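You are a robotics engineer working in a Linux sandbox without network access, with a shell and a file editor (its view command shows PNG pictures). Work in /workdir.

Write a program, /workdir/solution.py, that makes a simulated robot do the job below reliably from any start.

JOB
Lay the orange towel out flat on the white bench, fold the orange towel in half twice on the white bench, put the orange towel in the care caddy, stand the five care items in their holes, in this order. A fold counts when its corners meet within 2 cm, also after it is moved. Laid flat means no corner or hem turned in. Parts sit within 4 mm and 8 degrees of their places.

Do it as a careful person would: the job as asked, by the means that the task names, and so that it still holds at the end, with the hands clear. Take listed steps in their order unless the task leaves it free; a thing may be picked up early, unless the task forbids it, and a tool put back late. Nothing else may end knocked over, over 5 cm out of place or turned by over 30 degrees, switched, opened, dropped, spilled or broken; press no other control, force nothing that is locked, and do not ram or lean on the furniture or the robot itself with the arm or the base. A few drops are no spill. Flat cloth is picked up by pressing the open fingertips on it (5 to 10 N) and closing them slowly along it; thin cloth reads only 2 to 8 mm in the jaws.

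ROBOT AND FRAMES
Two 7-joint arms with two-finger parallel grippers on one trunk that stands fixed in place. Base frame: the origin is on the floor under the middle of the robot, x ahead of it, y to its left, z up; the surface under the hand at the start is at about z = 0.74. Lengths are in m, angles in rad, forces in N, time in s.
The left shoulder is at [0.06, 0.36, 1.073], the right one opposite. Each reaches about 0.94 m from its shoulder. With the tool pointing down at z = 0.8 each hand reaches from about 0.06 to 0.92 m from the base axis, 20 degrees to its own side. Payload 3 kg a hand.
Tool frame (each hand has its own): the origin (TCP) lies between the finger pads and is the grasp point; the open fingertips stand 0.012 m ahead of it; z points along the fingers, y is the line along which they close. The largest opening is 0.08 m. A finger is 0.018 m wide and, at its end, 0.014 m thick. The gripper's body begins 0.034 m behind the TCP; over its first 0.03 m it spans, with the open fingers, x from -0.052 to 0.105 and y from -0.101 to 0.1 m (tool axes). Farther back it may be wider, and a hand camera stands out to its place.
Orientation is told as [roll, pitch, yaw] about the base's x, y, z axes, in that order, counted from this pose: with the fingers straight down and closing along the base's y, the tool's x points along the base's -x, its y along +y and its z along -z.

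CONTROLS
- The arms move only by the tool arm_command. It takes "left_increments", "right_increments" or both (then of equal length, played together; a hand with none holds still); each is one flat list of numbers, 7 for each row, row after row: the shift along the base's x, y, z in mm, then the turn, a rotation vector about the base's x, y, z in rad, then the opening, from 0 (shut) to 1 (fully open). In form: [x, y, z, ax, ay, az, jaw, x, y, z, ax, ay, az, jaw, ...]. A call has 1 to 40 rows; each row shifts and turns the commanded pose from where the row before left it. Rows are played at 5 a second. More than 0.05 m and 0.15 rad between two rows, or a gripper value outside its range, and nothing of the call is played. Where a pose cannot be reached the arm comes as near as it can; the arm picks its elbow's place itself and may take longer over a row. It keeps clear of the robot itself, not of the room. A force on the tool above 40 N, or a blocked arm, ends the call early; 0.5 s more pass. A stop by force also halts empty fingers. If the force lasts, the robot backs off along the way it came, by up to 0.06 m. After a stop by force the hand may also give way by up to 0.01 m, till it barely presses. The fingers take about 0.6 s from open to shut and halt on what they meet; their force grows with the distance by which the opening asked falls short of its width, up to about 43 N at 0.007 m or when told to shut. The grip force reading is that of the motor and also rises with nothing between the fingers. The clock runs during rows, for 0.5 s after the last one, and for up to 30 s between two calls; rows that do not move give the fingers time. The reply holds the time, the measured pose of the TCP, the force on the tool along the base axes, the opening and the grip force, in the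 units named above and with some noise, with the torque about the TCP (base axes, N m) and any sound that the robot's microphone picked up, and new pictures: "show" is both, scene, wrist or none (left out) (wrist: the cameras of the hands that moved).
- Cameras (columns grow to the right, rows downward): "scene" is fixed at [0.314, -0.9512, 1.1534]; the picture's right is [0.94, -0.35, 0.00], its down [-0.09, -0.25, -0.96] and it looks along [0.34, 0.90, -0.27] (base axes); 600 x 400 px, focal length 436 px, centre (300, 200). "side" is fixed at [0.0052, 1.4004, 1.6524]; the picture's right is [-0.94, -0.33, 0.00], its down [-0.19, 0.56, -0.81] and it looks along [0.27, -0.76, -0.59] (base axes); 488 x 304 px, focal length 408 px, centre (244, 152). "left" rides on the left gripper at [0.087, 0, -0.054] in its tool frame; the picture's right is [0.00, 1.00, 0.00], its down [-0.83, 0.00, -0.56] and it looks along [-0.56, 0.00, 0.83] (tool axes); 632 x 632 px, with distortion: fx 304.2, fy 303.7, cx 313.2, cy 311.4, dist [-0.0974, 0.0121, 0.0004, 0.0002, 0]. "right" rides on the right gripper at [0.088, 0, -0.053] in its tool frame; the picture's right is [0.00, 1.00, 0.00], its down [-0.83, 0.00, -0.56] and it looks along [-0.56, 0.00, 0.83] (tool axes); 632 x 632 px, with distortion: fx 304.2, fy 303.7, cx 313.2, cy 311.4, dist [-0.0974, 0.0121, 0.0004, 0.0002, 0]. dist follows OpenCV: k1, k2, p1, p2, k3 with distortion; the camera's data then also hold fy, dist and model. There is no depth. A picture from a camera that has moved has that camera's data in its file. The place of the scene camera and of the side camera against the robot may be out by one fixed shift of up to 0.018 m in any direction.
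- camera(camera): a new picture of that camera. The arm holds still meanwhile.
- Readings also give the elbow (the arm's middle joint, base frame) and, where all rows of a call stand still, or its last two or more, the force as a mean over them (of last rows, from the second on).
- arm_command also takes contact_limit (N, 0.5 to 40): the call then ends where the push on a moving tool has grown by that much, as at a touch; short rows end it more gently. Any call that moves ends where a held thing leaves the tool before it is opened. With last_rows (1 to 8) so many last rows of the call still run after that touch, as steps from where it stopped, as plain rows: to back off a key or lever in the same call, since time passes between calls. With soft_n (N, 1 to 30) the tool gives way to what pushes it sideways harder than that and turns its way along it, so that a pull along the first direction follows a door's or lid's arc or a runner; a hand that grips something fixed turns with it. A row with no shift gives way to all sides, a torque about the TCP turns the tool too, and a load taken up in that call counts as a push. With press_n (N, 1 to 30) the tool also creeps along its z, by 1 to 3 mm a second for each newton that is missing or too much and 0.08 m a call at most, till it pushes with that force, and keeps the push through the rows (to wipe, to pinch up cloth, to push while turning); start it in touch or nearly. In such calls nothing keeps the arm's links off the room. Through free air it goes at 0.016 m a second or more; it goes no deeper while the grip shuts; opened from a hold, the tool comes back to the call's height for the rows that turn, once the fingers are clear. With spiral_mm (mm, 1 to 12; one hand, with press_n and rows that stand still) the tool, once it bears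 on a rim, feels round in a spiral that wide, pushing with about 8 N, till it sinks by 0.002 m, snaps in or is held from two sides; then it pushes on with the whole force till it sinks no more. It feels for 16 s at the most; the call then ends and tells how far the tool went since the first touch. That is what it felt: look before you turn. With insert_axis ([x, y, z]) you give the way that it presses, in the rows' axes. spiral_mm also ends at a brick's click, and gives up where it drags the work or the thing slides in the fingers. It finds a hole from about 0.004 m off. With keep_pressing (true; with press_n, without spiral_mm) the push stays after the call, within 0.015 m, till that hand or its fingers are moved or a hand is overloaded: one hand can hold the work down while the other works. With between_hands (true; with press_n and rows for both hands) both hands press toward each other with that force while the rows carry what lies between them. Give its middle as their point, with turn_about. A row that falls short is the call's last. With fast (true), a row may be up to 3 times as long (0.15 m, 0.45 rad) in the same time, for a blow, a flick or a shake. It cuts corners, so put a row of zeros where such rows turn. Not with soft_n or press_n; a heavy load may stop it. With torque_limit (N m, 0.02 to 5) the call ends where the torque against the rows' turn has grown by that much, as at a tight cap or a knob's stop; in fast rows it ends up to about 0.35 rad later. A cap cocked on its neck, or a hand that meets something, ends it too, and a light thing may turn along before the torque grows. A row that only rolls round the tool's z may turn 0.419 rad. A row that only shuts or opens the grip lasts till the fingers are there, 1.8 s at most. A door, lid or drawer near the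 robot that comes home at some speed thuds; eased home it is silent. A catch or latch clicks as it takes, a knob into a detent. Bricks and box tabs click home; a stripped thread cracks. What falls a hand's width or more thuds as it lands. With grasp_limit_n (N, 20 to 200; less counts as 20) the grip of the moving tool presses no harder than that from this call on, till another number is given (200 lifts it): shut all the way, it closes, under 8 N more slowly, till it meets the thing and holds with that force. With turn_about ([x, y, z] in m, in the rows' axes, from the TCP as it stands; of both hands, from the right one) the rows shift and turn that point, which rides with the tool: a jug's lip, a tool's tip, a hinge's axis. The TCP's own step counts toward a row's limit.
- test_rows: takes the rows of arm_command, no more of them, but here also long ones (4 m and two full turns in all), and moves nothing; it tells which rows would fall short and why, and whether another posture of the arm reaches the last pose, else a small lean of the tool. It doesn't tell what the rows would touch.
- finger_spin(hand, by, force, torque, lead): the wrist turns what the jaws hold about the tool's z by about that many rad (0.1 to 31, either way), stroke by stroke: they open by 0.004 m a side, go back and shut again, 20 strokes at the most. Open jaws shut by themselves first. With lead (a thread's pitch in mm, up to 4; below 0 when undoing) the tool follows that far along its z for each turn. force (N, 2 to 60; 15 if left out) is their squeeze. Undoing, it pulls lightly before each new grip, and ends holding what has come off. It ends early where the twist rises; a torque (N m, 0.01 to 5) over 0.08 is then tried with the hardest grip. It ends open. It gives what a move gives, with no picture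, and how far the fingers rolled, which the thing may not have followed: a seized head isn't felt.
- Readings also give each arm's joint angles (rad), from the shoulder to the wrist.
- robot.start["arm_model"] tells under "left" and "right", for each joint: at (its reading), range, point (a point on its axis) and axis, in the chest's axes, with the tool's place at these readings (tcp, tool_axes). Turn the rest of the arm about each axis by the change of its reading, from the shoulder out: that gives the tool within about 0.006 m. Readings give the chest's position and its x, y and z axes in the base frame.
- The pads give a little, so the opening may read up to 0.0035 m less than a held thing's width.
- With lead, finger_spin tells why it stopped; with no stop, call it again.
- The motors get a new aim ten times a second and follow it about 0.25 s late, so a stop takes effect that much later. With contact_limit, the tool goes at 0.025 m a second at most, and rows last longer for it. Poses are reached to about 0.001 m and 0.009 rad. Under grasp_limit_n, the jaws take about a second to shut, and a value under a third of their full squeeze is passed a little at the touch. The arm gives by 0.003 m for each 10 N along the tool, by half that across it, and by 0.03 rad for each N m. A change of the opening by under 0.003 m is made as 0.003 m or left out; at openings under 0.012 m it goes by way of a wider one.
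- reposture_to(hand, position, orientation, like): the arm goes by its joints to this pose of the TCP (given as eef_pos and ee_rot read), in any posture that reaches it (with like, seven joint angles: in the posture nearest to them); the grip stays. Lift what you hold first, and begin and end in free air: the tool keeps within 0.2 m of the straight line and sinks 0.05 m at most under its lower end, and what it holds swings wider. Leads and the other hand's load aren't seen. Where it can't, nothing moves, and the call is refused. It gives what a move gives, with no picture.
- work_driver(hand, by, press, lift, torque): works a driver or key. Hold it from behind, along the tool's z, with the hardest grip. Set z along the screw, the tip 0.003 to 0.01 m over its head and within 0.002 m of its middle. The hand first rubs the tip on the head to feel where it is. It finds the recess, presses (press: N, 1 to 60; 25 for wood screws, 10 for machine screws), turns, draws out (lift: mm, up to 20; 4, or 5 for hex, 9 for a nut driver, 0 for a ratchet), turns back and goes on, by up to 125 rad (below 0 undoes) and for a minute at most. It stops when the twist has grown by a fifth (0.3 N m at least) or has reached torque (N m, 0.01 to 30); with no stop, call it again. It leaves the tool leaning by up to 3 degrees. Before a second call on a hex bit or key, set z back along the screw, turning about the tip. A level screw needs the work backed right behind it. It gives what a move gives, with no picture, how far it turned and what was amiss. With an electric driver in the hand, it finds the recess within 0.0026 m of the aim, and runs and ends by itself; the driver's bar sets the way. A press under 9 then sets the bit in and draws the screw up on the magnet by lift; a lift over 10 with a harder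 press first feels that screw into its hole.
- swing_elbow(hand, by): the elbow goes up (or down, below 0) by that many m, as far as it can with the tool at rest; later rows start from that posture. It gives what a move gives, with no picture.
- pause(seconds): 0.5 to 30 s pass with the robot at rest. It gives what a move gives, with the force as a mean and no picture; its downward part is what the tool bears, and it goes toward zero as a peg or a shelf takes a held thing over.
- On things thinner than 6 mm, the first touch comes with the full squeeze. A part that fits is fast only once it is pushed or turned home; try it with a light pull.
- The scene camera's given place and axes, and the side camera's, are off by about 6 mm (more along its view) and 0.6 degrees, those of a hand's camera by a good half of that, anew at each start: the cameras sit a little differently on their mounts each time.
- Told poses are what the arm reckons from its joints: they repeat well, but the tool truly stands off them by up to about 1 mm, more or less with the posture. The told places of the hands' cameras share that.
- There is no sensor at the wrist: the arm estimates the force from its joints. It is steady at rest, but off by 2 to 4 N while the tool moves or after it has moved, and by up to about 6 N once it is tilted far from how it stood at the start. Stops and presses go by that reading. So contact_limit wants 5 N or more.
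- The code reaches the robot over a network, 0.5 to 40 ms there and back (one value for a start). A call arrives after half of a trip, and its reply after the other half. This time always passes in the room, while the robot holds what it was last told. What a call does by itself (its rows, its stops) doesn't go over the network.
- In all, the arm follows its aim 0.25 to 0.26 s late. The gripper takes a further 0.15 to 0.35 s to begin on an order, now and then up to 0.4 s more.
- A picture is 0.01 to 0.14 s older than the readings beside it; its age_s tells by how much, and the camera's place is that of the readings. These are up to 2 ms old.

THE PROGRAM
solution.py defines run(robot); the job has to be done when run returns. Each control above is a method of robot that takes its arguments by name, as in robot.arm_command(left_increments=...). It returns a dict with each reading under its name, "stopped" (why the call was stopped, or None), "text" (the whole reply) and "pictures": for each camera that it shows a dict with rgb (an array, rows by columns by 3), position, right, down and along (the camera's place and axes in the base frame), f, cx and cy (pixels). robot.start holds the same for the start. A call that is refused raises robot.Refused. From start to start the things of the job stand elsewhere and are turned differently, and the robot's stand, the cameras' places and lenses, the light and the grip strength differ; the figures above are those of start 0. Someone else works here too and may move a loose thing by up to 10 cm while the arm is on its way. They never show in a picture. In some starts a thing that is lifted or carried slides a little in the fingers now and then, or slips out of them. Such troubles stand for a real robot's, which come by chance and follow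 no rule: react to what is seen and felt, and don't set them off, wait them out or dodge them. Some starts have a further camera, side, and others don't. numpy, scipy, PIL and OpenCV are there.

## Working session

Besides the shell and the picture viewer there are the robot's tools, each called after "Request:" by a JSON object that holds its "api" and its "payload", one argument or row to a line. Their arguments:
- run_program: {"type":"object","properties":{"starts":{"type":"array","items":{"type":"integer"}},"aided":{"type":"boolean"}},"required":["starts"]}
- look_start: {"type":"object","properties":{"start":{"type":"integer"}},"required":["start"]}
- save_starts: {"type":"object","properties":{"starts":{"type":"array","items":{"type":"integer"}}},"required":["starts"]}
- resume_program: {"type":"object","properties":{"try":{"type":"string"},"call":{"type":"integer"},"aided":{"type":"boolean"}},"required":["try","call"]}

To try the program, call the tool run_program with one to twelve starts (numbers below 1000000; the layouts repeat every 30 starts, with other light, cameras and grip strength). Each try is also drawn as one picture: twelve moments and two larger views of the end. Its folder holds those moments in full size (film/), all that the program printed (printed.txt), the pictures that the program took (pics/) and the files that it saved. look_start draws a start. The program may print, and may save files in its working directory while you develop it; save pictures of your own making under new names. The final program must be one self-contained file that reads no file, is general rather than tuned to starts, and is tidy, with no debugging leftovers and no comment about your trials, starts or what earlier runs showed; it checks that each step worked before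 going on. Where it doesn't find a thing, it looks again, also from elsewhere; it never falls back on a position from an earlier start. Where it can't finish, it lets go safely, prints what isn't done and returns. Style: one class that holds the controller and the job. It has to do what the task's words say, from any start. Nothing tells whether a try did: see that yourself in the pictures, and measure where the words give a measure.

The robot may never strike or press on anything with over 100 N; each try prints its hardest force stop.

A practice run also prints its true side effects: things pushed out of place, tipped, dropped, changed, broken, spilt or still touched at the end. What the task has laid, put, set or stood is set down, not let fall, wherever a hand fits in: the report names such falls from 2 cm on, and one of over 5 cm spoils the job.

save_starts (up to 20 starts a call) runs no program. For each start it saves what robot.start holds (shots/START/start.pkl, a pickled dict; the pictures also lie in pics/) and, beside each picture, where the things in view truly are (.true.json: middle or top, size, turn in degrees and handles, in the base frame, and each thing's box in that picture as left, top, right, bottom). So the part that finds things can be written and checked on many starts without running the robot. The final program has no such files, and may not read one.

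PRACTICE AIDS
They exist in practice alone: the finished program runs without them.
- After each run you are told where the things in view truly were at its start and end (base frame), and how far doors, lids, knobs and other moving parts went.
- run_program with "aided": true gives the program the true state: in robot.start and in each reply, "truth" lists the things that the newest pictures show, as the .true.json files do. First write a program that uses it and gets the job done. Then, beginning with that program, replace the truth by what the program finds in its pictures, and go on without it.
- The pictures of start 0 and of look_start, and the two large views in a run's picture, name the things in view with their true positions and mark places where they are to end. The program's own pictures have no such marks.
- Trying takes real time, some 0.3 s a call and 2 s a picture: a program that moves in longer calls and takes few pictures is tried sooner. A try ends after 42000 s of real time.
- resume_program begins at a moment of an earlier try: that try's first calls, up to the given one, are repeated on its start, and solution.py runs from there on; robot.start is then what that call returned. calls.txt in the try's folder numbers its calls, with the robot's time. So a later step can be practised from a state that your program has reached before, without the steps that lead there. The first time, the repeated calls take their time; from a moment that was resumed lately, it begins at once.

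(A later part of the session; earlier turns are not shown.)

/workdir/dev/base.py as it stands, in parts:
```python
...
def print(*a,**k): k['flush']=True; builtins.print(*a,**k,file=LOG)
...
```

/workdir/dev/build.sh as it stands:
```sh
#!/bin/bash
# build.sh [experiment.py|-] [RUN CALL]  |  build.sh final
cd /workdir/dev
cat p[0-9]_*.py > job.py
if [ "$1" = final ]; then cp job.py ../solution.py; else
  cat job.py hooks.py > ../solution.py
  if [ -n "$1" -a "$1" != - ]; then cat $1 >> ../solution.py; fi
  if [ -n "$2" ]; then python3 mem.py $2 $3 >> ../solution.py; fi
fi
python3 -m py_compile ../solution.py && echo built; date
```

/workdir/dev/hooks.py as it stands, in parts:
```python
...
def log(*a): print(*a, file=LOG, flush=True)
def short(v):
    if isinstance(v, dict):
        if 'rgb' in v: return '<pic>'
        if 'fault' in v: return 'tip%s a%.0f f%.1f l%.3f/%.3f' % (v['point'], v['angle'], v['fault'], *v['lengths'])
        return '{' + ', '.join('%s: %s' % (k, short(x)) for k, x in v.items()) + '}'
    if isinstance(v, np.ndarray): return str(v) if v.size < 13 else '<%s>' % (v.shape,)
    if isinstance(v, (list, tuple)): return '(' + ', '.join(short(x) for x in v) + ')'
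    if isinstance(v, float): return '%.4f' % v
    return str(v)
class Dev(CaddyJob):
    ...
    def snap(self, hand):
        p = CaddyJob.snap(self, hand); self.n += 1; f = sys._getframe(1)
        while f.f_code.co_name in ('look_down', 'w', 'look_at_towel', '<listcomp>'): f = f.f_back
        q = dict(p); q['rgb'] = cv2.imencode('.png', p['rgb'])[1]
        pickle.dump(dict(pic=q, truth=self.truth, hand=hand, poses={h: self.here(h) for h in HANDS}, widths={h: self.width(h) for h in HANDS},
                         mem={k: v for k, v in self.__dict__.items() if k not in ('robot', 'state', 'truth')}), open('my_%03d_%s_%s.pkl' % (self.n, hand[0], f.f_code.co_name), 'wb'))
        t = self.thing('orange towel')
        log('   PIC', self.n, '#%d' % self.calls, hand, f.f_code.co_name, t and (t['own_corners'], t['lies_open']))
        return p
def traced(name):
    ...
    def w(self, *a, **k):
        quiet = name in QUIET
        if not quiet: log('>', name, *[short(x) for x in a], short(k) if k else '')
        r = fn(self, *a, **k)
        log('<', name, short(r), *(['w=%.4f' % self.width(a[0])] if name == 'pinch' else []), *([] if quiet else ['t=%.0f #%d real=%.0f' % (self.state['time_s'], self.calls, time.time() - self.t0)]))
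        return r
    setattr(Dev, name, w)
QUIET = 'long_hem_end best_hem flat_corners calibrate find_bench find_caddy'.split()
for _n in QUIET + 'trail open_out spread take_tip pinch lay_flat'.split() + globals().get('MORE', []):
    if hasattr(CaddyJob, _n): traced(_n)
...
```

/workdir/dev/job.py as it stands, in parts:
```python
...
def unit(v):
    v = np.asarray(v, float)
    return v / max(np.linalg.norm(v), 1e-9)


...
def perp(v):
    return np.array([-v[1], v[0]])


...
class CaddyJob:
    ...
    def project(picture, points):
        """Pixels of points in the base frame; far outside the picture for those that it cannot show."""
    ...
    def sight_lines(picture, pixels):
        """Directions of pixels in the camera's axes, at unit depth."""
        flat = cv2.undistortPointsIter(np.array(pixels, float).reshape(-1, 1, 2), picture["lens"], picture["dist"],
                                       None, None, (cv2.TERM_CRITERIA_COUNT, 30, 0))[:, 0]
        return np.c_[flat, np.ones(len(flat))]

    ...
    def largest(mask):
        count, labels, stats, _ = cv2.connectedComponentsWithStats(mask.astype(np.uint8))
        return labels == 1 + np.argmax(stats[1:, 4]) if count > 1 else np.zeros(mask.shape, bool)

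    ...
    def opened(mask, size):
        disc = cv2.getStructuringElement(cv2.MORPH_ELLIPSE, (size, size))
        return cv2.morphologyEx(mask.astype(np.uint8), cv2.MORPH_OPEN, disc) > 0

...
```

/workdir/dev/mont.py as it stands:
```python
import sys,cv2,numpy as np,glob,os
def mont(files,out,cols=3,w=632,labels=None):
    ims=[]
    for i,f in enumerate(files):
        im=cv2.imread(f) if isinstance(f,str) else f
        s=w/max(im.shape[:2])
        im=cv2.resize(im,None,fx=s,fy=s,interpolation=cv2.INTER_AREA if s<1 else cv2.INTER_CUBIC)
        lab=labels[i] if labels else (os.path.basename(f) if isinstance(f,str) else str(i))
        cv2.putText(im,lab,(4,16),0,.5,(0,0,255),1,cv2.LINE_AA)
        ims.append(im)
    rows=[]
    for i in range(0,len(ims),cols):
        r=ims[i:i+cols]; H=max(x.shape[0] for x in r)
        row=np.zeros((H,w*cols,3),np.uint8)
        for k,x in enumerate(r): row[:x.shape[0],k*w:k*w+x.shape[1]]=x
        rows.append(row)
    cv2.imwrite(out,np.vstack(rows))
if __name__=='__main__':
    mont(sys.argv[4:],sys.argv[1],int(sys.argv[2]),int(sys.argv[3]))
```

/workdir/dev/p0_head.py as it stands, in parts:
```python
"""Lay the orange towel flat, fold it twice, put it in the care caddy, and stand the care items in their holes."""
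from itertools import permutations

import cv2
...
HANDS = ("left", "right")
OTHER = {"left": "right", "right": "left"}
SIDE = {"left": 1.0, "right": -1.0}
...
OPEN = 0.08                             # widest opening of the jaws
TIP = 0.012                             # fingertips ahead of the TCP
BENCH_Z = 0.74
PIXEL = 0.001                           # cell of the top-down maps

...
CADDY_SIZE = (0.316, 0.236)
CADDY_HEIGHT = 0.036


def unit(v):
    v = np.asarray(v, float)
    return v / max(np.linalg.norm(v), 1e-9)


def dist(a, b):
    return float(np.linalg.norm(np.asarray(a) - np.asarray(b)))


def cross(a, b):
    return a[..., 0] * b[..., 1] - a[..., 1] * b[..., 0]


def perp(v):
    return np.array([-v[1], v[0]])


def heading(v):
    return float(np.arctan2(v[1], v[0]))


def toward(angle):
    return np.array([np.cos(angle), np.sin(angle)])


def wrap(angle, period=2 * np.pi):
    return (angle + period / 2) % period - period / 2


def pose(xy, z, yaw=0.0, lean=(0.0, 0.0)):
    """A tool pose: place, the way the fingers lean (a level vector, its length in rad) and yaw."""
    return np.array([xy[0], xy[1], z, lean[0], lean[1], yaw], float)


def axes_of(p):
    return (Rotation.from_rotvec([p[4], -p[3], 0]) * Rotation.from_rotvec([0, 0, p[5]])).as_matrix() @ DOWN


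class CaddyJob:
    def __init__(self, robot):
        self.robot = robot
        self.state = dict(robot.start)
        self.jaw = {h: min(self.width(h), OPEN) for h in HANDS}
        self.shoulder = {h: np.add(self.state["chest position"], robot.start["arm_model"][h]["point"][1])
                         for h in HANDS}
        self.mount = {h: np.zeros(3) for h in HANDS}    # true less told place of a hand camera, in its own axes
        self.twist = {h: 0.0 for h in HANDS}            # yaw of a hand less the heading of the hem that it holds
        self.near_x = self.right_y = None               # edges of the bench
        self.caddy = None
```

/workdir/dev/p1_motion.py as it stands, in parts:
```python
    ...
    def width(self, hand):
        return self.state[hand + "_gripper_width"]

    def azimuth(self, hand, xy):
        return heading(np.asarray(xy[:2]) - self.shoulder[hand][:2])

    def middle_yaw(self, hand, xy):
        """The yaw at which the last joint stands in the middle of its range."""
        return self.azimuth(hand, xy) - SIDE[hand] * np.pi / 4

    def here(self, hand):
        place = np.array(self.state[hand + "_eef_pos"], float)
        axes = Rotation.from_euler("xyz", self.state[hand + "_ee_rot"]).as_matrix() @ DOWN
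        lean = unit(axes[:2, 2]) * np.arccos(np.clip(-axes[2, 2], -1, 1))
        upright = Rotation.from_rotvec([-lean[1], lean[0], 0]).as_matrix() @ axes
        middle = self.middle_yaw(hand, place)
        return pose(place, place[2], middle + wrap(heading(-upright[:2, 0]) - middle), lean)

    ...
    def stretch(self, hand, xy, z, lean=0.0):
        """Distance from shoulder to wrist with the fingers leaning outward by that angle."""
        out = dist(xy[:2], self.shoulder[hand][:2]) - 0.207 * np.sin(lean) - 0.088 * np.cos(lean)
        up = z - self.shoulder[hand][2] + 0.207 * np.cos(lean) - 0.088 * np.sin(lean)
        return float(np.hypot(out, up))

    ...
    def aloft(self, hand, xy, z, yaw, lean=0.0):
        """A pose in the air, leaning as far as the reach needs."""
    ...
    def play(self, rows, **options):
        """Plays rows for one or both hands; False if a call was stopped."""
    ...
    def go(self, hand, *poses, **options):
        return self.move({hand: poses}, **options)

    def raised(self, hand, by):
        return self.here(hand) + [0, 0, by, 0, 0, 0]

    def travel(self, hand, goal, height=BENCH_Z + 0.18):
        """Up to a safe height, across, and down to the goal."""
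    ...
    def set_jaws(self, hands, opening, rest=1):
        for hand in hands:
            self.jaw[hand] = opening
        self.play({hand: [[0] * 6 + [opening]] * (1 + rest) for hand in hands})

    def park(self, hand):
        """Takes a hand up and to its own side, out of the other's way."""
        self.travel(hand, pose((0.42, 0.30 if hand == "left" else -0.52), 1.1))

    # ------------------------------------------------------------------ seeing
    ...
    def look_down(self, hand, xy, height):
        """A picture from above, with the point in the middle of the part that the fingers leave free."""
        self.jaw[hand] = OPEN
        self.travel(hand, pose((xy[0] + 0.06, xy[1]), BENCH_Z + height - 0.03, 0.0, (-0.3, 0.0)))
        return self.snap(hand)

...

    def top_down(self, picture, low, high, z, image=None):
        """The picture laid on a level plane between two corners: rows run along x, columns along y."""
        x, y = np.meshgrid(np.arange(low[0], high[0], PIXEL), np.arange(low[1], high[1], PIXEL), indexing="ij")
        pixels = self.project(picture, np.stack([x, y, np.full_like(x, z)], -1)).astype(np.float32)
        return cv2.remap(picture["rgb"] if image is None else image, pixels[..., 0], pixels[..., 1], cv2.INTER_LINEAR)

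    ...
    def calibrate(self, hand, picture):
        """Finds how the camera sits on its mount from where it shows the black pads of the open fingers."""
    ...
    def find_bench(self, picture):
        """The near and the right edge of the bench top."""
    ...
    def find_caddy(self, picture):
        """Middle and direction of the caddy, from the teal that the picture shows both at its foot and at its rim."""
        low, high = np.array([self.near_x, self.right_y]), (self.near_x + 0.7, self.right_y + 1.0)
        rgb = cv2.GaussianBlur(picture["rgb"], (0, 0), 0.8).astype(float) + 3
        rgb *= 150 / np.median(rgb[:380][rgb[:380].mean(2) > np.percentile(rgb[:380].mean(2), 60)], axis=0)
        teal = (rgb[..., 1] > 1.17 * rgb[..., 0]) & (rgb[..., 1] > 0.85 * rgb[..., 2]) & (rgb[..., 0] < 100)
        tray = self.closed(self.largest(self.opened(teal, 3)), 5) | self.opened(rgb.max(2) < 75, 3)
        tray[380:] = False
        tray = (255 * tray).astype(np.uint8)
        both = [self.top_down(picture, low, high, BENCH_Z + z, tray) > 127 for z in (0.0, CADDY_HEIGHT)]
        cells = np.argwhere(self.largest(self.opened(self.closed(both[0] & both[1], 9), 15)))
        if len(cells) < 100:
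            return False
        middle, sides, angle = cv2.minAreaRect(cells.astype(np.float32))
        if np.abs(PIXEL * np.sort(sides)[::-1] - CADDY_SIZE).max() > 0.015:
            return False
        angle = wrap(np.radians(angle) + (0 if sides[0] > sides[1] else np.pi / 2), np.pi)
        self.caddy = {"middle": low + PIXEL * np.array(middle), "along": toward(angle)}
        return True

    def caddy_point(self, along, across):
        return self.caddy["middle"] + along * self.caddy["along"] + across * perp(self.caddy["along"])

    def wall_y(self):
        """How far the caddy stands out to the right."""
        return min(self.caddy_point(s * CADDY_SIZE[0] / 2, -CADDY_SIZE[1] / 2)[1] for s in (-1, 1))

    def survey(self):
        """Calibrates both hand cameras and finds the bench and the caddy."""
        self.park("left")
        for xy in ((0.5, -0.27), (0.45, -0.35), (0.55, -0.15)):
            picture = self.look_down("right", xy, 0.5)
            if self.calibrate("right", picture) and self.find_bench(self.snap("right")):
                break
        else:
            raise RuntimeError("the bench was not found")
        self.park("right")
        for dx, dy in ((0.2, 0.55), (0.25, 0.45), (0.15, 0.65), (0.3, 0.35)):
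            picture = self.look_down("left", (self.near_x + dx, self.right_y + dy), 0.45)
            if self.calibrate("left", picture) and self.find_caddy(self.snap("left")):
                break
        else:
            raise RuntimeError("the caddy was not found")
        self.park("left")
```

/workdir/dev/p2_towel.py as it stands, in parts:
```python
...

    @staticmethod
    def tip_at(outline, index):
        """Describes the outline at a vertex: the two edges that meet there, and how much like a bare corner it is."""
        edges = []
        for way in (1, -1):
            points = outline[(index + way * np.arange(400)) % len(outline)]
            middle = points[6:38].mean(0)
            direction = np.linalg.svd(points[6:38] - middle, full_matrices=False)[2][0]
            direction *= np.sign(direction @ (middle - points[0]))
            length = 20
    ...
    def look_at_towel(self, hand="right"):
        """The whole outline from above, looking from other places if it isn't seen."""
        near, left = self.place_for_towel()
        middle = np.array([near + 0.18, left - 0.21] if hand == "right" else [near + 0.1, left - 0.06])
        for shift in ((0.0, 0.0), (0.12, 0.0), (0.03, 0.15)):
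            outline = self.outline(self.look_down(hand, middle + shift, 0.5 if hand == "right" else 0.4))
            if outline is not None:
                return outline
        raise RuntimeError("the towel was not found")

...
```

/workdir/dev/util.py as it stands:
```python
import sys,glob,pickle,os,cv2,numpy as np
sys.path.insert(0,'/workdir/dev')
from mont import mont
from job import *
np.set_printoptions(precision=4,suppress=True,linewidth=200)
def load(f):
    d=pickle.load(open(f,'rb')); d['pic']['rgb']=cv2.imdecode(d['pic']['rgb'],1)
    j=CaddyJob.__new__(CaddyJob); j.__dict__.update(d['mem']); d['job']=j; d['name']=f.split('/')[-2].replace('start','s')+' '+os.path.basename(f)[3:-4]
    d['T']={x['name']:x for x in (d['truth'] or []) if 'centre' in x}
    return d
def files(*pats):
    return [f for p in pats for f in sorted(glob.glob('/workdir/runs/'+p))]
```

View /workdir/v/a.png

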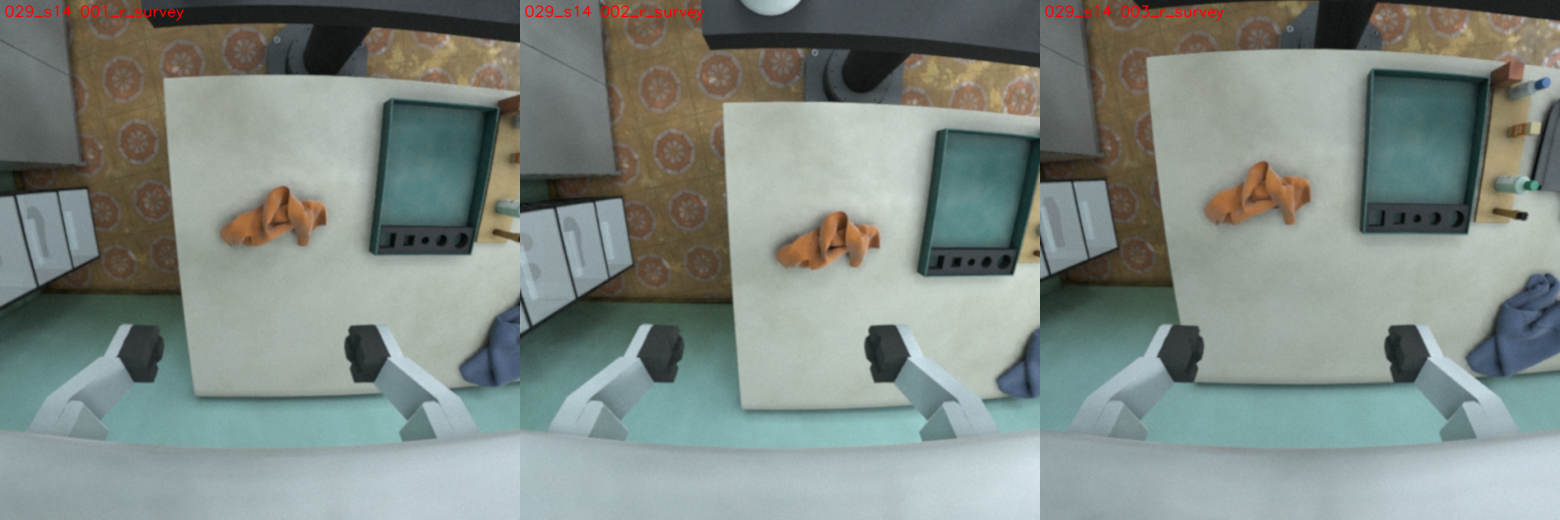

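```bash
cd /workdir/dev; cat > t8.py <<'E'
from util import *
def pads(picture):
    self=CaddyJob
    value = cv2.GaussianBlur(picture["rgb"], (0, 0), 1).max(2).astype(float)
    pads = []
    for left in (110, 370):
        window = value[350:510, left:left + 160]
        dark, light = np.percentile(window, [5, 50])
        rows, columns = np.nonzero(self.largest(self.opened(window < 0.6 * dark + 0.4 * light, 5)))
        pads.append((left + columns.mean(), 350 + rows.mean(), len(rows)))
    pads = np.array(pads)
    lines = self.sight_lines(picture, pads[:, :2])
    spacing = lines[1, 0] - lines[0, 0]
    fill = pads[:, 2] / spacing ** 2 / (picture["f"] / 304.2) ** 2
    return (fill/3400).round(2), round(lines[1, 1] - lines[0, 1],3), (1000*(0.094 * np.array([0.0, 0.417, 1.0]) - 0.094 * 0.945 / spacing * lines.mean(0))).round(1), round(picture['f'])
for f in files('029_start14/*survey*','028_start*/*00[1]*survey*','028_start*/*l_survey*'):
    d=load(f); print(d['name'],*pads(d['pic']))
E
python3 t8.py
```

```text
029_s14 001_r_survey [1.31 0.93] 0.209 [ 2.5 11.3 -0.2] 304
029_s14 002_r_survey [1.12 1.1 ] 0.221 [-1.2  9.5 -8.2] 304
029_s14 003_r_survey [1.51 0.89] 0.086 [3.7 6.3 2.5] 304
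028_s10 001_r_survey [0.98 1.  ] 0.003 [-1.1 -1.3 -1.1] 304
028_s14 001_r_survey [1.3  0.93] 0.21 [ 2.4 11.3 -0.2] 304
028_s20 001_r_survey [1.8 0.9] 0.102 [4.  6.4 4.6] 304
028_s23 001_r_survey [1.06 0.88] 0.183 [ 1.9 13.9  1.4] 304
028_s5 001_r_survey [1.05 1.02] 0.006 [1.7 3.6 8. ] 304
028_s6 001_r_survey [0.98 1.01] -0.001 [-0.  -1.2  5. ] 304
028_s10 003_l_survey [1.02 1.09] 0.011 [ 1.4 -1.6  8.7] 304
028_s10 004_l_survey [1.02 1.09] 0.011 [ 1.5 -1.6  8.7] 304
028_s14 005_l_survey [0.99 1.03] 0.01 [ 0.9 -1.4 -8.2] 304
028_s14 006_l_survey [0.98 1.03] 0.009 [ 0.9 -1.3 -8.2] 304
028_s20 005_l_survey [0.98 1.12] 0.026 [0.1 0.1 0.2] 304
028_s20 006_l_survey [0.99 0.99] 0.004 [0.2 1.1 0.1] 304
028_s20 007_l_survey [0.99 0.99] 0.004 [0.2 1.1 0.1] 304
028_s23 005_l_survey [1.02 1.14] 0.012 [-0.4 -0.5  6.3] 304
028_s23 006_l_survey [1.01 1.01] -0.006 [-0.5  0.4  6.6] 304
028_s23 007_l_survey [1.01 1.  ] -0.006 [-0.5  0.4  6.6] 304
028_s5 003_l_survey [0.99 1.  ] 0.01 [ 3.2 -0.4 -5.3] 304
028_s5 004_l_survey [0.99 1.  ] 0.01 [ 3.2 -0.4 -5.3] 304
028_s6 003_l_survey [1.   1.15] 0.024 [ 1.3 -2.7  2.3] 304
028_s6 004_l_survey [1.   0.97] -0.002 [ 1.3 -1.5  2.3] 304
028_s6 005_l_survey [1.   0.97] -0.002 [ 1.3 -1.5  2.3] 304
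```

```bash
cd /workdir/dev; cat > t6.py <<'E'
from util import *
import job as J
def side(d,c,z0=0.735,z1=0.85,w=0.03,px=0.00025):
    j=d['job']; p=d['pic']; v=unit(np.array(c[:2])-p['position'][:2]); s=perp(v)
    a,z=np.meshgrid(np.arange(-w,w,px),np.arange(z1,z0,-px))
    P=np.stack([c[0]+a*s[0],c[1]+a*s[1],z],-1); uv=j.project(p,P).astype(np.float32)
    im=cv2.remap(p['rgb'],uv[...,0],uv[...,1],cv2.INTER_CUBIC)
    for zz in np.arange(0.748,0.851,0.01): cv2.line(im,(0,int((z1-zz)/px)),(15,int((z1-zz)/px)),(255,0,0),1)
    for aa in np.arange(-.02,.021,.01): cv2.line(im,(int((aa+w)/px),0),(int((aa+w)/px),10),(255,0,0),1)
    return im[:,:,::-1]
ims=[]
d=load(files('028_start14/my_013*')[0]); d2=load(files('028_start14/my_007*')[0])
for n in ('green solution bottle','round dauber brush'): ims.append(side(d,d2['T'][n]['centre']))
d=load(files('028_start20/my_*_l_*')[-6]); d2=load(files('028_start20/my_*_l_exp*')[0])
for n in ('green solution bottle','suede eraser','cedar block'): ims.append(side(d,d2['T'][n]['centre']))
top=np.hstack(ims)
ims=[cv2.resize(load(f)['pic']['rgb'][100:520,106:526,::-1],(240,240),interpolation=cv2.INTER_AREA) for f in files('029_start0/my_*exp*')]
cv2.imwrite('/workdir/v/a.png',np.vstack([top,np.hstack(ims[2::5][:5]),np.hstack(ims[3::5][:5])]))
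E
python3 t6.py
```

```text
(no output)
```

View /workdir/v/a.png

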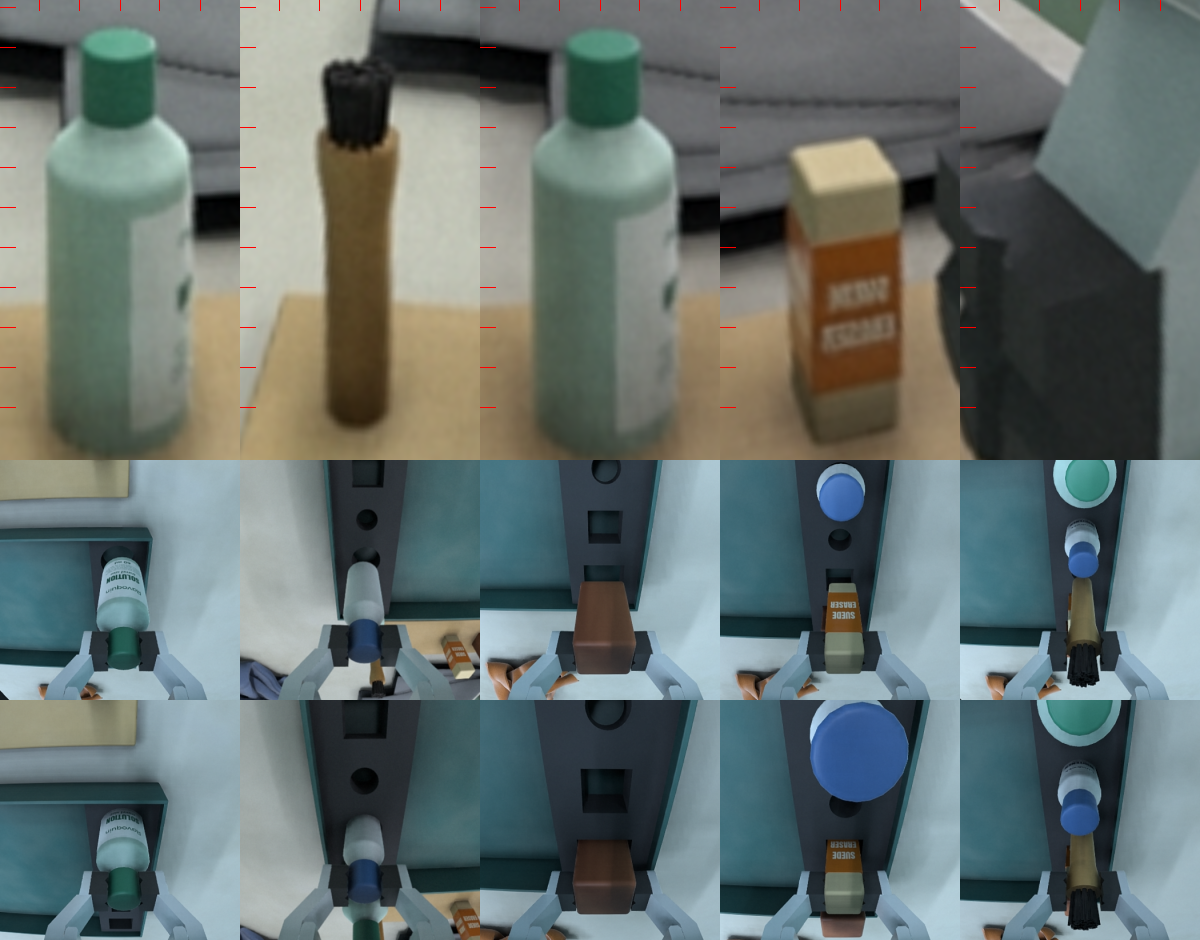

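```bash
cd /workdir/dev; python3 - <<'E'
s=open('p0_head.py').read()
s=s.replace('''from itertools import permutations
''','''from collections import namedtuple
from itertools import combinations, permutations, product
''')
s=s.replace('''CADDY_HEIGHT = 0.036
''','''CADDY_HEIGHT = 0.036
FLOOR_Z, RACK_Z = 0.744, 0.77           # the caddy's floor and the top of its rack
RACK_ALONG = (0.0958, 0.155)            # near and far side of the rack, from the caddy's middle
HOLE_ALONG = 0.1253

# parts: (from, to, width) up from the foot; grip: TCP under the top; hole: its place across the caddy and its width;
# mark: height of the telltale patch; low, high: that patch's log(red / green), log(blue / green) and log(brightness)
Item = namedtuple("Item", "name square parts grip hole mark low high")
ITEMS = (
    Item("green solution bottle", False, ((0, 0.062, 0.036), (0.075, 0.092, 0.0185)), 0.005, (0.0875, 0.0374),
         0.085, (-1.3, -0.3, -1.4), (-0.36, -0.03, 0.4)),
    Item("mini whitener bottle", False, ((0, 0.054, 0.027), (0.064, 0.08, 0.018)), 0.004, (0.039, 0.0284),
         0.073, (-0.8, 0.26, -0.8), (-0.19, 0.75, 0.6)),
    Item("cedar block", True, ((0, 0.055, 0.032),), 0.006, (-0.087, 0.0336),
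         0.028, (0.25, -0.24, -1.3), (0.62, -0.03, 0.4)),
    Item("suede eraser", True, ((0.012, 0.05, 0.023), (0, 0.062, 0.022)), 0.008, (-0.039, 0.0244),
         0.06, (0.015, -0.2, -0.2), (0.11, -0.095, 0.7)),
    Item("round dauber brush", False, ((0, 0.052, 0.0165), (0.058, 0.068, 0.021), (0.068, 0.085, 0.017)), 0.014,
         (0.0, 0.0186), 0.078, (-0.3, -0.3, -5.0), (0.3, 0.3, -1.3)),
)
''')
s=s.replace('''PIXEL = 0.001 ''','''CAMERA = np.array([0.087, 0.0, -0.054])  # a hand camera's place in its tool's axes
PIXEL = 0.001 ''')
s=s.replace('''def axes_of(p):''','''def tilted(xy, z, yaw, tilt):
    """A pose turned about the line that the jaws close on; a positive tilt lowers the camera."""
    return pose(xy, z, yaw, tilt * toward(yaw))


def axes_of(p):''')
s=s.replace('''class CaddyJob:''','''class Unfinished(Exception):
    """A step of the job could not be done."""


class CaddyJob:''')
open('p0_head.py','w').write(s)

s=open('p1_motion.py').read()
s=s.replace('RuntimeError','Unfinished')
a=s.index('    def survey(self):')
s=s[:a]+'''    def look_for_caddy(self):
        for dx, dy in ((0.2, 0.58), (0.25, 0.45), (0.15, 0.7), (0.3, 0.35)):
            if self.find_caddy(self.look_down("left", (self.near_x + dx, self.right_y + dy), 0.42)):
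                return
        raise Unfinished("the caddy was not found")

    def look_for_bench(self):
        if not any(self.find_bench(self.look_down("right", xy, 0.5)) for xy in ((0.5, -0.3), (0.42, -0.4), (0.55, -0.15))):
            raise Unfinished("the bench was not found")

    def survey(self):
        """Calibrates both hand cameras over bare bench, and finds the bench and the caddy."""
        self.park("left")
        self.look_for_bench()
        for hand, across, look in (("right", 0.28, self.look_for_bench), ("left", 0.6, self.look_for_caddy)):
            for dx, dy in ((0.0, 0.0), (0.02, -0.07), (0.02, 0.07)):
                self.travel(hand, tilted((self.near_x + 0.36 + dx, self.right_y + across + dy), 0.9, 0.0, -0.15))
                if self.calibrate(hand, self.snap(hand)):
                    break
            look()
            self.park(hand)
'''
s=s.replace('''    def top_down(self, picture, low, high, z, image=None):''','''    def top_down(self, picture, low, high, z, image=None, cell=PIXEL):''')
s=s.replace('np.arange(low[0], high[0], PIXEL), np.arange(low[1], high[1], PIXEL)','np.arange(low[0], high[0], cell), np.arange(low[1], high[1], cell)')
s=s.replace('''        rgb = cv2.GaussianBlur(picture["rgb"], (0, 0), 0.8).astype(float) + 3
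        rgb *= 150 / np.median(rgb[:380][rgb[:380].mean(2) > np.percentile(rgb[:380].mean(2), 60)], axis=0)
''','''        rgb = 150 * self.balanced(picture)
''')
s=s.replace('''    @staticmethod
    def largest(mask):''','''    @staticmethod
    def balanced(picture):
        """The picture's colours as parts of the bench's white."""
        rgb = cv2.GaussianBlur(picture["rgb"], (0, 0), 0.8).astype(np.float32) + 3
        free = rgb[:380].reshape(-1, 3)
        return rgb / np.median(free[free.min(1) > np.percentile(free.min(1), 70)], axis=0)

    @staticmethod
    def largest(mask):''')
s=s.replace('''    def park(self, hand):
        """Takes a hand up and to its own side, out of the other's way."""
        self.travel(hand, pose((0.42, 0.30 if hand == "left" else -0.52), 1.1))
''','''    def park(self, hand, far=False):
        """Takes a hand up and to its own side, out of the other's way."""
        goal = pose((0.42, -0.52 if hand == "right" else 0.66 if far else 0.3), 1.1)
        if dist(self.here(hand), goal) > 0.03:
            self.travel(hand, goal)
''')
open('p1_motion.py','w').write(s)
s=open('p2_towel.py').read().replace('RuntimeError','Unfinished'); open('p2_towel.py','w').write(s)
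E
cat > p5_items.py <<'E'
    # ------------------------------------------------------------------ the care items in pictures

    @staticmethod
    def ring(width, square, centre=(0.0, 0.0), length=None):
        """Points round a circle or a rectangle, with their outward normals: rows of x, y, nx, ny."""
        if not square:
            normals = toward(np.arange(32) * np.pi / 16).T
            return np.c_[centre + normals * width / 2, normals]
        half = np.array([length or width, width]) / 2
        normals = np.repeat([[1.0, 0.0], [0.0, 1.0], [-1.0, 0.0], [0.0, -1.0]], 8, axis=0)
        sideways = np.abs(normals[:, ::-1]) * np.tile(np.linspace(-0.8, 0.8, 8), 4)[:, None]
        return np.c_[centre + (normals + sideways) * half, normals]

    def fit_edges(self, picture, shape, z, xy, reach, angles):
        """Lays a shape's edges on those in the picture, within `reach` of xy: place, angle and how well they agree."""
        cell = 0.0005
        low = np.asarray(xy) - (np.linalg.norm(shape[:, :2], axis=1).max() + reach + 0.012)
        view = np.log(self.top_down(picture, low, 2 * np.asarray(xy) - low, z, cell=cell).astype(np.float32) + 12)

        def best(blur, xy, reach, step, angles):
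            slopes = np.stack(np.gradient(cv2.GaussianBlur(view, (0, 0), blur), axis=(0, 1)), -1) * blur
            shifts = np.arange(-reach, reach + step / 2, step)
            places = xy + np.stack(np.meshgrid(shifts, shifts), -1).reshape(-1, 2)
            found = []
            for angle in angles:
                turn = np.array([toward(angle), perp(toward(angle))])
                cells = np.rint((places[:, None] + shape[:, :2] @ turn - low) / cell).astype(int)
                across = np.einsum("pkcn,kn->pkc", slopes[cells[..., 0], cells[..., 1]], shape[:, 2:] @ turn)
                strength = np.linalg.norm(across, axis=2)
                scores = (strength / (strength + 0.05)).mean(1)
                found.append((scores.max(), angle, places[scores.argmax()]))
            return max(found, key=lambda one: one[0])

        _, angle, xy = best(2.5, xy, reach, 0.001, angles)
        spacing = angles[1] - angles[0] if len(angles) > 1 else 0.0
        score, angle, xy = best(1.3, xy, 0.001, 0.00025, np.unique(angle + spacing * np.linspace(-0.8, 0.8, 9)))
        return xy, angle, score

    def hole(self, item):
        return self.caddy_point(HOLE_ALONG, item.hole[0])

    def find_rack(self, picture):
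        """Corrects the caddy's place by the rims of the holes and the rack's long sides."""
        near, far = np.subtract(RACK_ALONG, HOLE_ALONG)
        sides = [(x, y, 1.0, 0.0) for x in (near, far) for y in np.linspace(-0.1, 0.1, 20)]
        shape = np.vstack([self.ring(item.hole[1], item.square, (0.0, item.hole[0])) for item in ITEMS] + [sides])
        xy, angle, score = self.fit_edges(picture, shape, RACK_Z, self.caddy_point(HOLE_ALONG, 0), 0.012,
                                          heading(self.caddy["along"]) + np.linspace(-0.06, 0.06, 7))
        if score < 0.25:
            return False
        self.caddy = {"middle": xy - HOLE_ALONG * toward(angle), "along": toward(angle)}
        return True

    def patches(self, picture, item):
        """How much each pixel looks like the middle of the item's telltale patch, and the best sight lines to it."""
        tone = np.log(self.balanced(picture))
        colours = np.dstack([tone[..., 0] - tone[..., 1], tone[..., 2] - tone[..., 1], tone.max(2)])
        match = ((colours > item.low) & (colours < item.high)).all(2).astype(np.float32)
        match[385:] = 0
        size = picture["f"] * item.parts[-1][2] / (picture["position"][2] - BENCH_Z - item.mark)
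        likeness = cv2.GaussianBlur(match, (0, 0), size / 3) - cv2.GaussianBlur(match, (0, 0), size)
        peaks = np.argwhere((likeness > 0.15) & (likeness >= cv2.dilate(likeness, np.ones((11, 11)))))
        peaks = peaks[np.argsort(-likeness[tuple(peaks.T)])[:10]]
        lines = self.sight_lines(picture, peaks[:, ::-1]) @ picture["axes"] if len(peaks) else []
        return likeness, [unit(line) for line in lines]

    def locate(self, item, pictures):
        """The place of the item's telltale patch, where sight lines from two pictures meet; or None."""
        seen = [(picture, *self.patches(picture, item)) for picture in pictures]
        best, best_score = None, 0.7
        for (first, _, lines), (second, _, others) in combinations(seen, 2):
            for a, b in product(lines, others):
                s, t = np.linalg.lstsq(np.c_[a, -b], second["position"] - first["position"], rcond=None)[0]
                ends = first["position"] + s * a, second["position"] + t * b
                point = np.mean(ends, axis=0)
                if (dist(*ends) > 0.006 or not BENCH_Z < point[2] < RACK_Z + item.mark + 0.01
                        or point[0] < self.near_x - 0.03 or point[1] < self.right_y - 0.03):
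                    continue
                pixels = [np.clip(np.rint(self.project(picture, point)), 0, 631).astype(int) for picture in pictures]
                votes = sorted(likeness[v, u] for (u, v), (_, likeness, _) in zip(pixels, seen))
                if sum(votes[-3:]) > best_score:
                    best, best_score = point, sum(votes[-3:])
        return best

    def find_items(self):
        """The caddy and every item that can be found, looking from more places while one is missing."""
        self.park("right")
        pictures, places = [], {}
        views = ((0.2, 0.6), (0.13, 0.74), (0.22, 0.84), (0.3, 0.66), (0.12, 0.5), (0.16, 0.98), (0.4, 0.8), (0.15, 0.33))
        for dx, dy in views:
            pictures.append(self.look_down("left", (self.near_x + dx, self.right_y + dy), 0.4))
            if len(pictures) == 1 and not self.find_rack(pictures[0]):
                self.look_for_caddy()
            if len(pictures) >= 3:
                found = {item: self.locate(item, pictures) for item in ITEMS if item not in places}
                places.update({item: point for item, point in found.items() if point is not None})
                if len(places) == len(ITEMS):
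                    break
        return places

    def in_hole(self, item, mark):
        shown = max(item.mark + FLOOR_Z, (RACK_Z + FLOOR_Z + item.parts[-1][1]) / 2)
        return dist(mark[:2], self.hole(item)) < 0.008 and abs(mark[2] - shown) < 0.008

    def look_over(self, hand, point, yaw):
        """A picture from straight above a point."""
        camera = np.array([point[0], point[1], max(point[2] + 0.13, 0.95)])
        tcp = camera.copy()
        for _ in range(4):
            goal = self.aloft(hand, tcp, tcp[2], yaw)
            tcp += camera - goal[:3] - axes_of(goal) @ CAMERA
        self.travel(hand, goal)
        return self.snap(hand)

    # ------------------------------------------------------------------ handling the care items

    def obstacles(self, places, but):
        """Points on the caddy's rim and on the other items."""
        rim = self.ring(CADDY_SIZE[1], True, length=CADDY_SIZE[0])[:, :2]
        rim = np.vstack([rim, rim * 1.25]).clip(-np.divide(CADDY_SIZE, 2), np.divide(CADDY_SIZE, 2))
        points = [[*self.caddy_point(*p), BENCH_Z + CADDY_HEIGHT] for p in rim]
        for item, mark in places.items():
            if item is not but:
                points += [[*p, mark[2] - item.mark + top] for _, top, width in item.parts
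                           for p in self.ring(width, False, mark[:2])[::4, :2]]
        return np.array(points)

    @staticmethod
    def clearance(at, opening, points):
        """Room between points and the fingers, body and camera of a hand."""
        x, y, z = ((points - at[:3]) @ axes_of(at)).T
        fingers = np.max([np.abs(x) - 0.012, np.abs(y) - opening / 2 - 0.016 - 1.5 * np.maximum(-z - 0.008, 0), z - TIP], 0)
        body = np.max([-0.052 - x, x - 0.105, np.abs(y) - 0.1, z + 0.034], 0)
        return float(np.minimum(fingers, body).min())

    def hand_for(self, item, point):
        """The hand that can stand upright at the point; if both can, one that also gets to the item's hole."""
        def slack(hand, xy):
            return 0.245 - abs(self.stretch(hand, xy, point[2]) - 0.46)

        return max(HANDS, key=lambda h: (slack(h, point) > 0, slack(h, self.hole(item)) > 0, h == "left", slack(h, point)))

    def grasp_pose(self, hand, item, top, places, angle=None):
        """The upright grasp with the most room round it, and that room. `angle` is that of a square item's sides."""
        middle = self.middle_yaw(hand, top)
        yaws = np.arange(-16, 16) * np.pi / 8 if angle is None else angle + np.arange(-5, 6) * np.pi / 2
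        points = self.obstacles(places, item)
        grasps = [pose(top, top[2] - item.grip, yaw) for yaw in yaws if abs(yaw - middle) < 2.4]
        rooms = [self.clearance(at, item.parts[-1][2] + 0.024, points) for at in grasps]
        return max(zip(grasps, rooms), key=lambda pair: min(pair[1], 0.01) - 0.001 * abs(pair[0][5] - middle))

    def holds(self, hand, item):
        return self.jaw[hand] == 0 and abs(self.width(hand) - item.parts[-1][2]) < 0.006

    def release(self, hand):
        """Opens the fingers a little and draws them straight back."""
        self.set_jaws([hand], min(self.width(hand) + 0.014, OPEN))
        at = self.here(hand)
        back = at - np.r_[0.04 * axes_of(at)[:, 2], 0, 0, 0]
        self.go(hand, back, back + [0, 0, 0.06, 0, 0, 0], step=0.02)

    def close_on(self, hand, item, at):
        """Goes in along the fingers, grips and lifts; False if the hand met something or holds nothing."""
        before = at - np.r_[0.03 * axes_of(at)[:, 2], 0, 0, 0]
        if self.go(hand, before + [0, 0, 0.02, 0, 0, 0], before, step=0.025) and self.go(
                hand, at, step=0.005, contact_limit=8):
            self.set_jaws([hand], 0.0)
        if self.holds(hand, item):
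            self.go(hand, self.raised(hand, 0.035), step=0.012)
        if not self.holds(hand, item):
            self.release(hand)
        return self.holds(hand, item)

    def take_standing(self, hand, item, places):
        """Grips a standing item by its top, after a close look to see that it is still there."""
        top = places[item] + [0, 0, item.parts[-1][1] - item.mark]
        self.jaw[hand] = item.parts[-1][2] + 0.024
        picture = self.look_over(hand, top, self.grasp_pose(hand, item, top, places)[0][5])
        angles = np.arange(18) * np.pi / 36 if item.square else [0.0]
        top[:2], angle, score = self.fit_edges(picture, self.ring(item.parts[-1][2], item.square), top[2] - 0.001,
                                               top[:2], 0.008, angles)
        return score > 0.4 and self.close_on(
            hand, item, self.grasp_pose(hand, item, top, places, angle if item.square else None)[0])

    def set_down(self, hand, foot, tilt=0.0):
        """Stands the held item, whose foot is that far under the TCP, on the free bench right of the caddy."""
        wide = hand == "right" and tilt != 0
        xy = np.array([self.near_x + 0.2, self.wall_y() - 0.25] if wide else [self.near_x + 0.1, self.wall_y() - 0.08])
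        yaw = self.azimuth(hand, xy) - SIDE[hand] * np.pi / 2
        self.travel(hand, pose(xy, 0.87 + foot, yaw), 0.87 + foot)
        self.go(hand, *[tilted(xy, z + foot, yaw, tilt) for z in (0.85, BENCH_Z + 0.02)], step=0.03)
        self.go(hand, self.raised(hand, -0.04), step=0.005, contact_limit=6)
        self.release(hand)

    def set_upright(self, item, places):
        """Takes a lying item near its top, turns it upright and stands it on the bench."""
        mark, height = places[item], item.parts[-1][1]
        picture = self.look_over("left", mark, 0.0)
        shape = np.vstack([self.ring(w, True, ((a + b) / 2 - item.mark, 0.0), b - a) for a, b, w in item.parts])
        axis_z = mark[2] - (0.008 if item.square and item.mark > height / 2 + 0.01 else 0.0)
        xy, angle, score = self.fit_edges(picture, shape, axis_z, mark[:2], 0.008, np.arange(72) * np.pi / 36)
        if score < 0.3:
            return
        foot = height - 0.009
        spot = xy + (foot - item.mark) * toward(angle)
        z = max(axis_z + 0.002, BENCH_Z + 0.017)
        points, opening = self.obstacles(places, item), item.parts[-1][2] + 0.02
        options = []
        for hand, (side, lean) in product(HANDS, ((-1, 0.65), (1, 0.3), (1, 0.0))):
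            middle = self.middle_yaw(hand, spot)
            at = tilted(spot, z, middle + wrap(heading(-side * toward(angle)) - middle), side * lean)
            outward = at[3:5] @ toward(self.azimuth(hand, spot))
            if (0.215 < self.stretch(hand, spot, z, outward) < 0.7 and abs(at[5] - middle) < 2.6
                    and (side > 0 or foot > 0.068)):
                options.append((min(self.clearance(at, opening, points), 0.008) + 0.003 * lean, hand, at, side * lean - side * np.pi / 2))
        for _, hand, at, tilt in sorted(options, key=lambda option: -option[0]):
            self.park(OTHER[hand], far=True)
            self.jaw[hand] = opening
            if self.travel(hand, at + [0, 0, 0.14, 0, 0, 0], 0.93) and self.close_on(hand, item, at):
                self.set_down(hand, foot, tilt)
                return

    def insert(self, hand, item):
        """Carries the held item to the rack and lowers it into its hole; False if it still holds it outside."""
        foot = item.parts[-1][1] - item.grip

        def over(xy, z):
            return self.aloft(hand, xy, z + foot, heading(self.caddy["along"]) - SIDE[hand] * np.pi / 2)

        def seated():
            return self.here(hand)[2] - foot < FLOOR_Z + 0.007

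        self.travel(hand, over(self.caddy_point(0.065, -SIDE[hand] * 0.075), 0.85), 0.85 + foot)
        if not (self.holds(hand, item) and self.find_rack(self.snap(hand))):
            return False
        for spiral in (4, 7):
            self.go(hand, over(self.hole(item), 0.85), over(self.hole(item), RACK_Z + 0.009), step=0.025, rest=1)
            if not self.holds(hand, item):
                return False
            self.go(hand, over(self.hole(item), FLOOR_Z - 0.003), step=0.005, contact_limit=6)
            if not seated():
                self.play({hand: [[0] * 7] * 10}, press_n=8, spiral_mm=spiral)
            if seated():
                self.release(hand)
                return True
            self.go(hand, self.raised(hand, 0.03), step=0.015)
        return False

    def stand(self, item, places):
        top = places[item] + [0, 0, item.parts[-1][1] - item.mark]
        if places[item][2] < BENCH_Z + item.mark - 0.007:
            self.set_upright(item, places)
            return
        hand = self.hand_for(item, top)
        self.park(OTHER[hand], far=True)
        if not self.take_standing(hand, item, places):
            return
        if self.stretch(hand, self.hole(item), top[2]) > 0.705 or not self.insert(hand, item):
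            if self.holds(hand, item):
                self.set_down(hand, item.parts[-1][1] - item.grip)
            else:
                self.release(hand)

    def stand_items(self):
        """Stands the items in their holes, tall ones first, and checks after each where they all are."""
        tries = dict.fromkeys(ITEMS, 0)
        while True:
            places = self.find_items()
            left = [item for item in ITEMS if item not in places or not self.in_hole(item, places[item])]
            if not left:
                return
            ready = [item for item in left if item in places and tries[item] < 5]
            if not ready:
                raise Unfinished("not in its hole: " + ", ".join(item.name for item in left))
            tops = {item: places[item] + [0, 0, item.parts[-1][1] - item.mark] for item in ready}
            roomy = [item for item in ready if self.grasp_pose(
                self.hand_for(item, tops[item]), item, tops[item], places)[1] > 0.003]
            item = (roomy or ready)[0]
            tries[item] += 1
            self.stand(item, places)

E
python3 - <<'E'
s=open('/workdir/dev/hooks.py').read()
s=s.replace("def short(v):\n","def short(v):\n    if isinstance(v, Item): return v.name.split()[0]\n")
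s=s.replace("'%s: %s' % (k, short(x))","'%s: %s' % (short(k), short(x))")
s=s.replace("QUIET = 'long_hem_end","QUIET = 'fit_edges find_items grasp_pose long_hem_end")
s=s.replace("QUIET = 'fit_edges find_items grasp_pose ","QUIET = 'fit_edges find_items ")
s=s.replace("'trail open_out","'stand insert set_upright set_down close_on trail open_out")
s=s.replace("('look_down', 'w', 'look_at_towel', '<listcomp>')","('look_down', 'w', 'look_at_towel', '<listcomp>', '<genexpr>', 'look_over')")
s=s.replace("*[short(x) for x in a], short(k)","*[short(x) for x in a if not (isinstance(x, dict) and len(x) > 2 and isinstance(next(iter(x)), Item))], short(k)")
open('/workdir/dev/hooks.py','w').write(s)
E
cat > e15.py <<'E'
def experiment(job):
    job.survey()
    job.stand_items()
    print('ITEMS DONE')
E
./build.sh e15.py
cat > t9.py <<'E'
from util import *
import time
for s in (5,6,10,14,20,23):
    fs=files('028_start%d/my_*_l_*'%s); fs=[f for f in fs if 'survey' in f][-1:]+[f for f in fs if 'exp' in f][:3]
    ds=[load(f) for f in fs]; j=ds[-1]['job']; T={}
    for d in ds: T.update(d['T'])
    out=[]
    for it in ITEMS:
        p=j.locate(it,[d['pic'] for d in ds[:3]]); t=T[it.name]
        out.append(None if p is None else (1000*(p-[*t['centre'][:2],t['foot_top_z'][0]+it.mark])).round(0))
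    print(s,*out)
    fs=[f for f in files('028_start%d/my_*_l_exp*'%s)]
    for f in fs[:7]:
        d=load(f); j=d['job']; r=[]
        o=j.fit_edges
        def fe(*a): x=o(*a); r.append(x); return x
        j.fit_edges=fe; t0=time.time(); j.find_rack(d['pic']); print('   rack',(1000*(r[0][0]-T['care caddy']['centre'][:2]-[.1253,0])).round(1),'%.3f %.2f'%r[0][1:],end='')
    print(time.time()-t0)
E
python3 t9.py
```

```text
built
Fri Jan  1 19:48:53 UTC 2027
5 [-2. -1. -5.] [-4. -1. -4.] [-3. -1. 22.] [-2.  0. -5.] [  15. -234.  -55.]
   rack [-3.9 -0.7] -0.000 0.65   rack [-3.9  0.3] -0.000 0.71   rack [-4.4  0.3] -0.000 0.52   rack [-1.9 -0.4] -0.000 0.71   rack [-1.4  0.1] -0.000 0.79   rack [-2.1  0.1] -0.000 0.78   rack [-1.9 -2.9] -0.000 0.790.14305925369262695
6 [ 2. -0. -3.] [-20. -26. -55.] [ 1. -0. 20.] [ 2. -0. -3.] [  19. -154.  -49.]
   rack [1.1 0.1] 0.006 0.66   rack [0.4 0.1] 0.002 0.73   rack [-1.1  0.9] -0.002 0.55   rack [ 1.6 -1.4] 0.002 0.72   rack [ 1.1 -0.9] 0.002 0.76   rack [ 0.1 -0.6] 0.002 0.76   rack [-0.1 -1.6] -0.002 0.780.16226530075073242
10 [-2. -2. -3.] [-3. -1. -2.] [-2. -1. 23.] [-2. -1.  0.] [  24. -296.  -59.]
   rack [-3.2 -2.2] -0.004 0.67   rack [-2.7 -1. ] -0.000 0.76   rack [-4.7 -0.2] -0.000 0.62   rack [-1.9 -1.5] -0.004 0.73   rack [-1.7 -1. ] -0.000 0.73   rack [-1.9 -1. ] -0.004 0.78   rack [-1.4 -3.5] -0.000 0.790.12153434753417969
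14 [ 1. -0. -2.] [ 0.  0. -4.] [-0. -0. 12.] [-0.  1. -5.] [  21. -234.  -56.]
   rack [-0.5  1. ] 0.004 0.71   rack [-1.   1.3] 0.000 0.77   rack [-1.  1.] 0.000 0.56   rack [0. 0.] 0.000 0.75   rack [-0.2 -0.2] 0.000 0.78   rack [-0.2 -0.5] -0.004 0.79   rack [-0.2 -2. ] 0.000 0.800.13969969749450684
20 [1. 1. 0.] [0. 1. 0.] [ 0.  1. 25.] [-0.  1.  3.] [ 16. -98. -37.]
   rack [1. 3.] 0.004 0.70   rack [-0.5  3.5] 0.000 0.74   rack [-1.8  3.5] -0.004 0.51   rack [-0.  1.] 0.000 0.74   rack [-0.  1.] 0.000 0.74   rack [-0.8 -0.7] 0.004 0.78   rack [-1.5 -1.7] 0.004 0.780.1377429962158203
23 [ 0. -1. -2.] [-1. -2. -4.] [ 0. -2. 23.] [ 0. -1. -2.] [  17. -154.  -49.]
   rack [ 0.2 -0.7] 0.004 0.73   rack [-0.  -0.2] 0.004 0.77   rack [-0.5  0.3] 0.000 0.56   rack [ 0.5 -2.2] 0.004 0.76   rack [-0.  -1.7] 0.004 0.78   rack [-0.5 -2.2] 0.004 0.78   rack [-0.5 -1.5] 0.000 0.800.12583374977111816
```

```bash
cd /workdir/dev; cat > t10.py <<'E'
from util import *
ims=[]
for f in files(*sys.argv[1:]):
    d=load(f); j=d['job']; p=d['pic']
    tone = np.log(j.balanced(p)); colours = np.dstack([tone[..., 0] - tone[..., 1], tone[..., 2] - tone[..., 1], tone.max(2)])
    o=(p['rgb']*0.25).astype(np.uint8)
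    for it,c in zip(ITEMS,((0,255,0),(0,100,255),(255,0,0),(255,255,0),(255,0,255))):
        o[((colours > it.low) & (colours < it.high)).all(2)]=c
    ims.append(np.vstack([p['rgb'][40:390,130:480],o[40:390,130:480]])[:,:,::-1])
cv2.imwrite('/workdir/v/a.png',np.hstack(ims))
E
python3 t10.py '028_start5/my_005*' '028_start6/my_005*' '028_start14/my_008*' '028_start20/my_008*'
```

```text
(no output)
```

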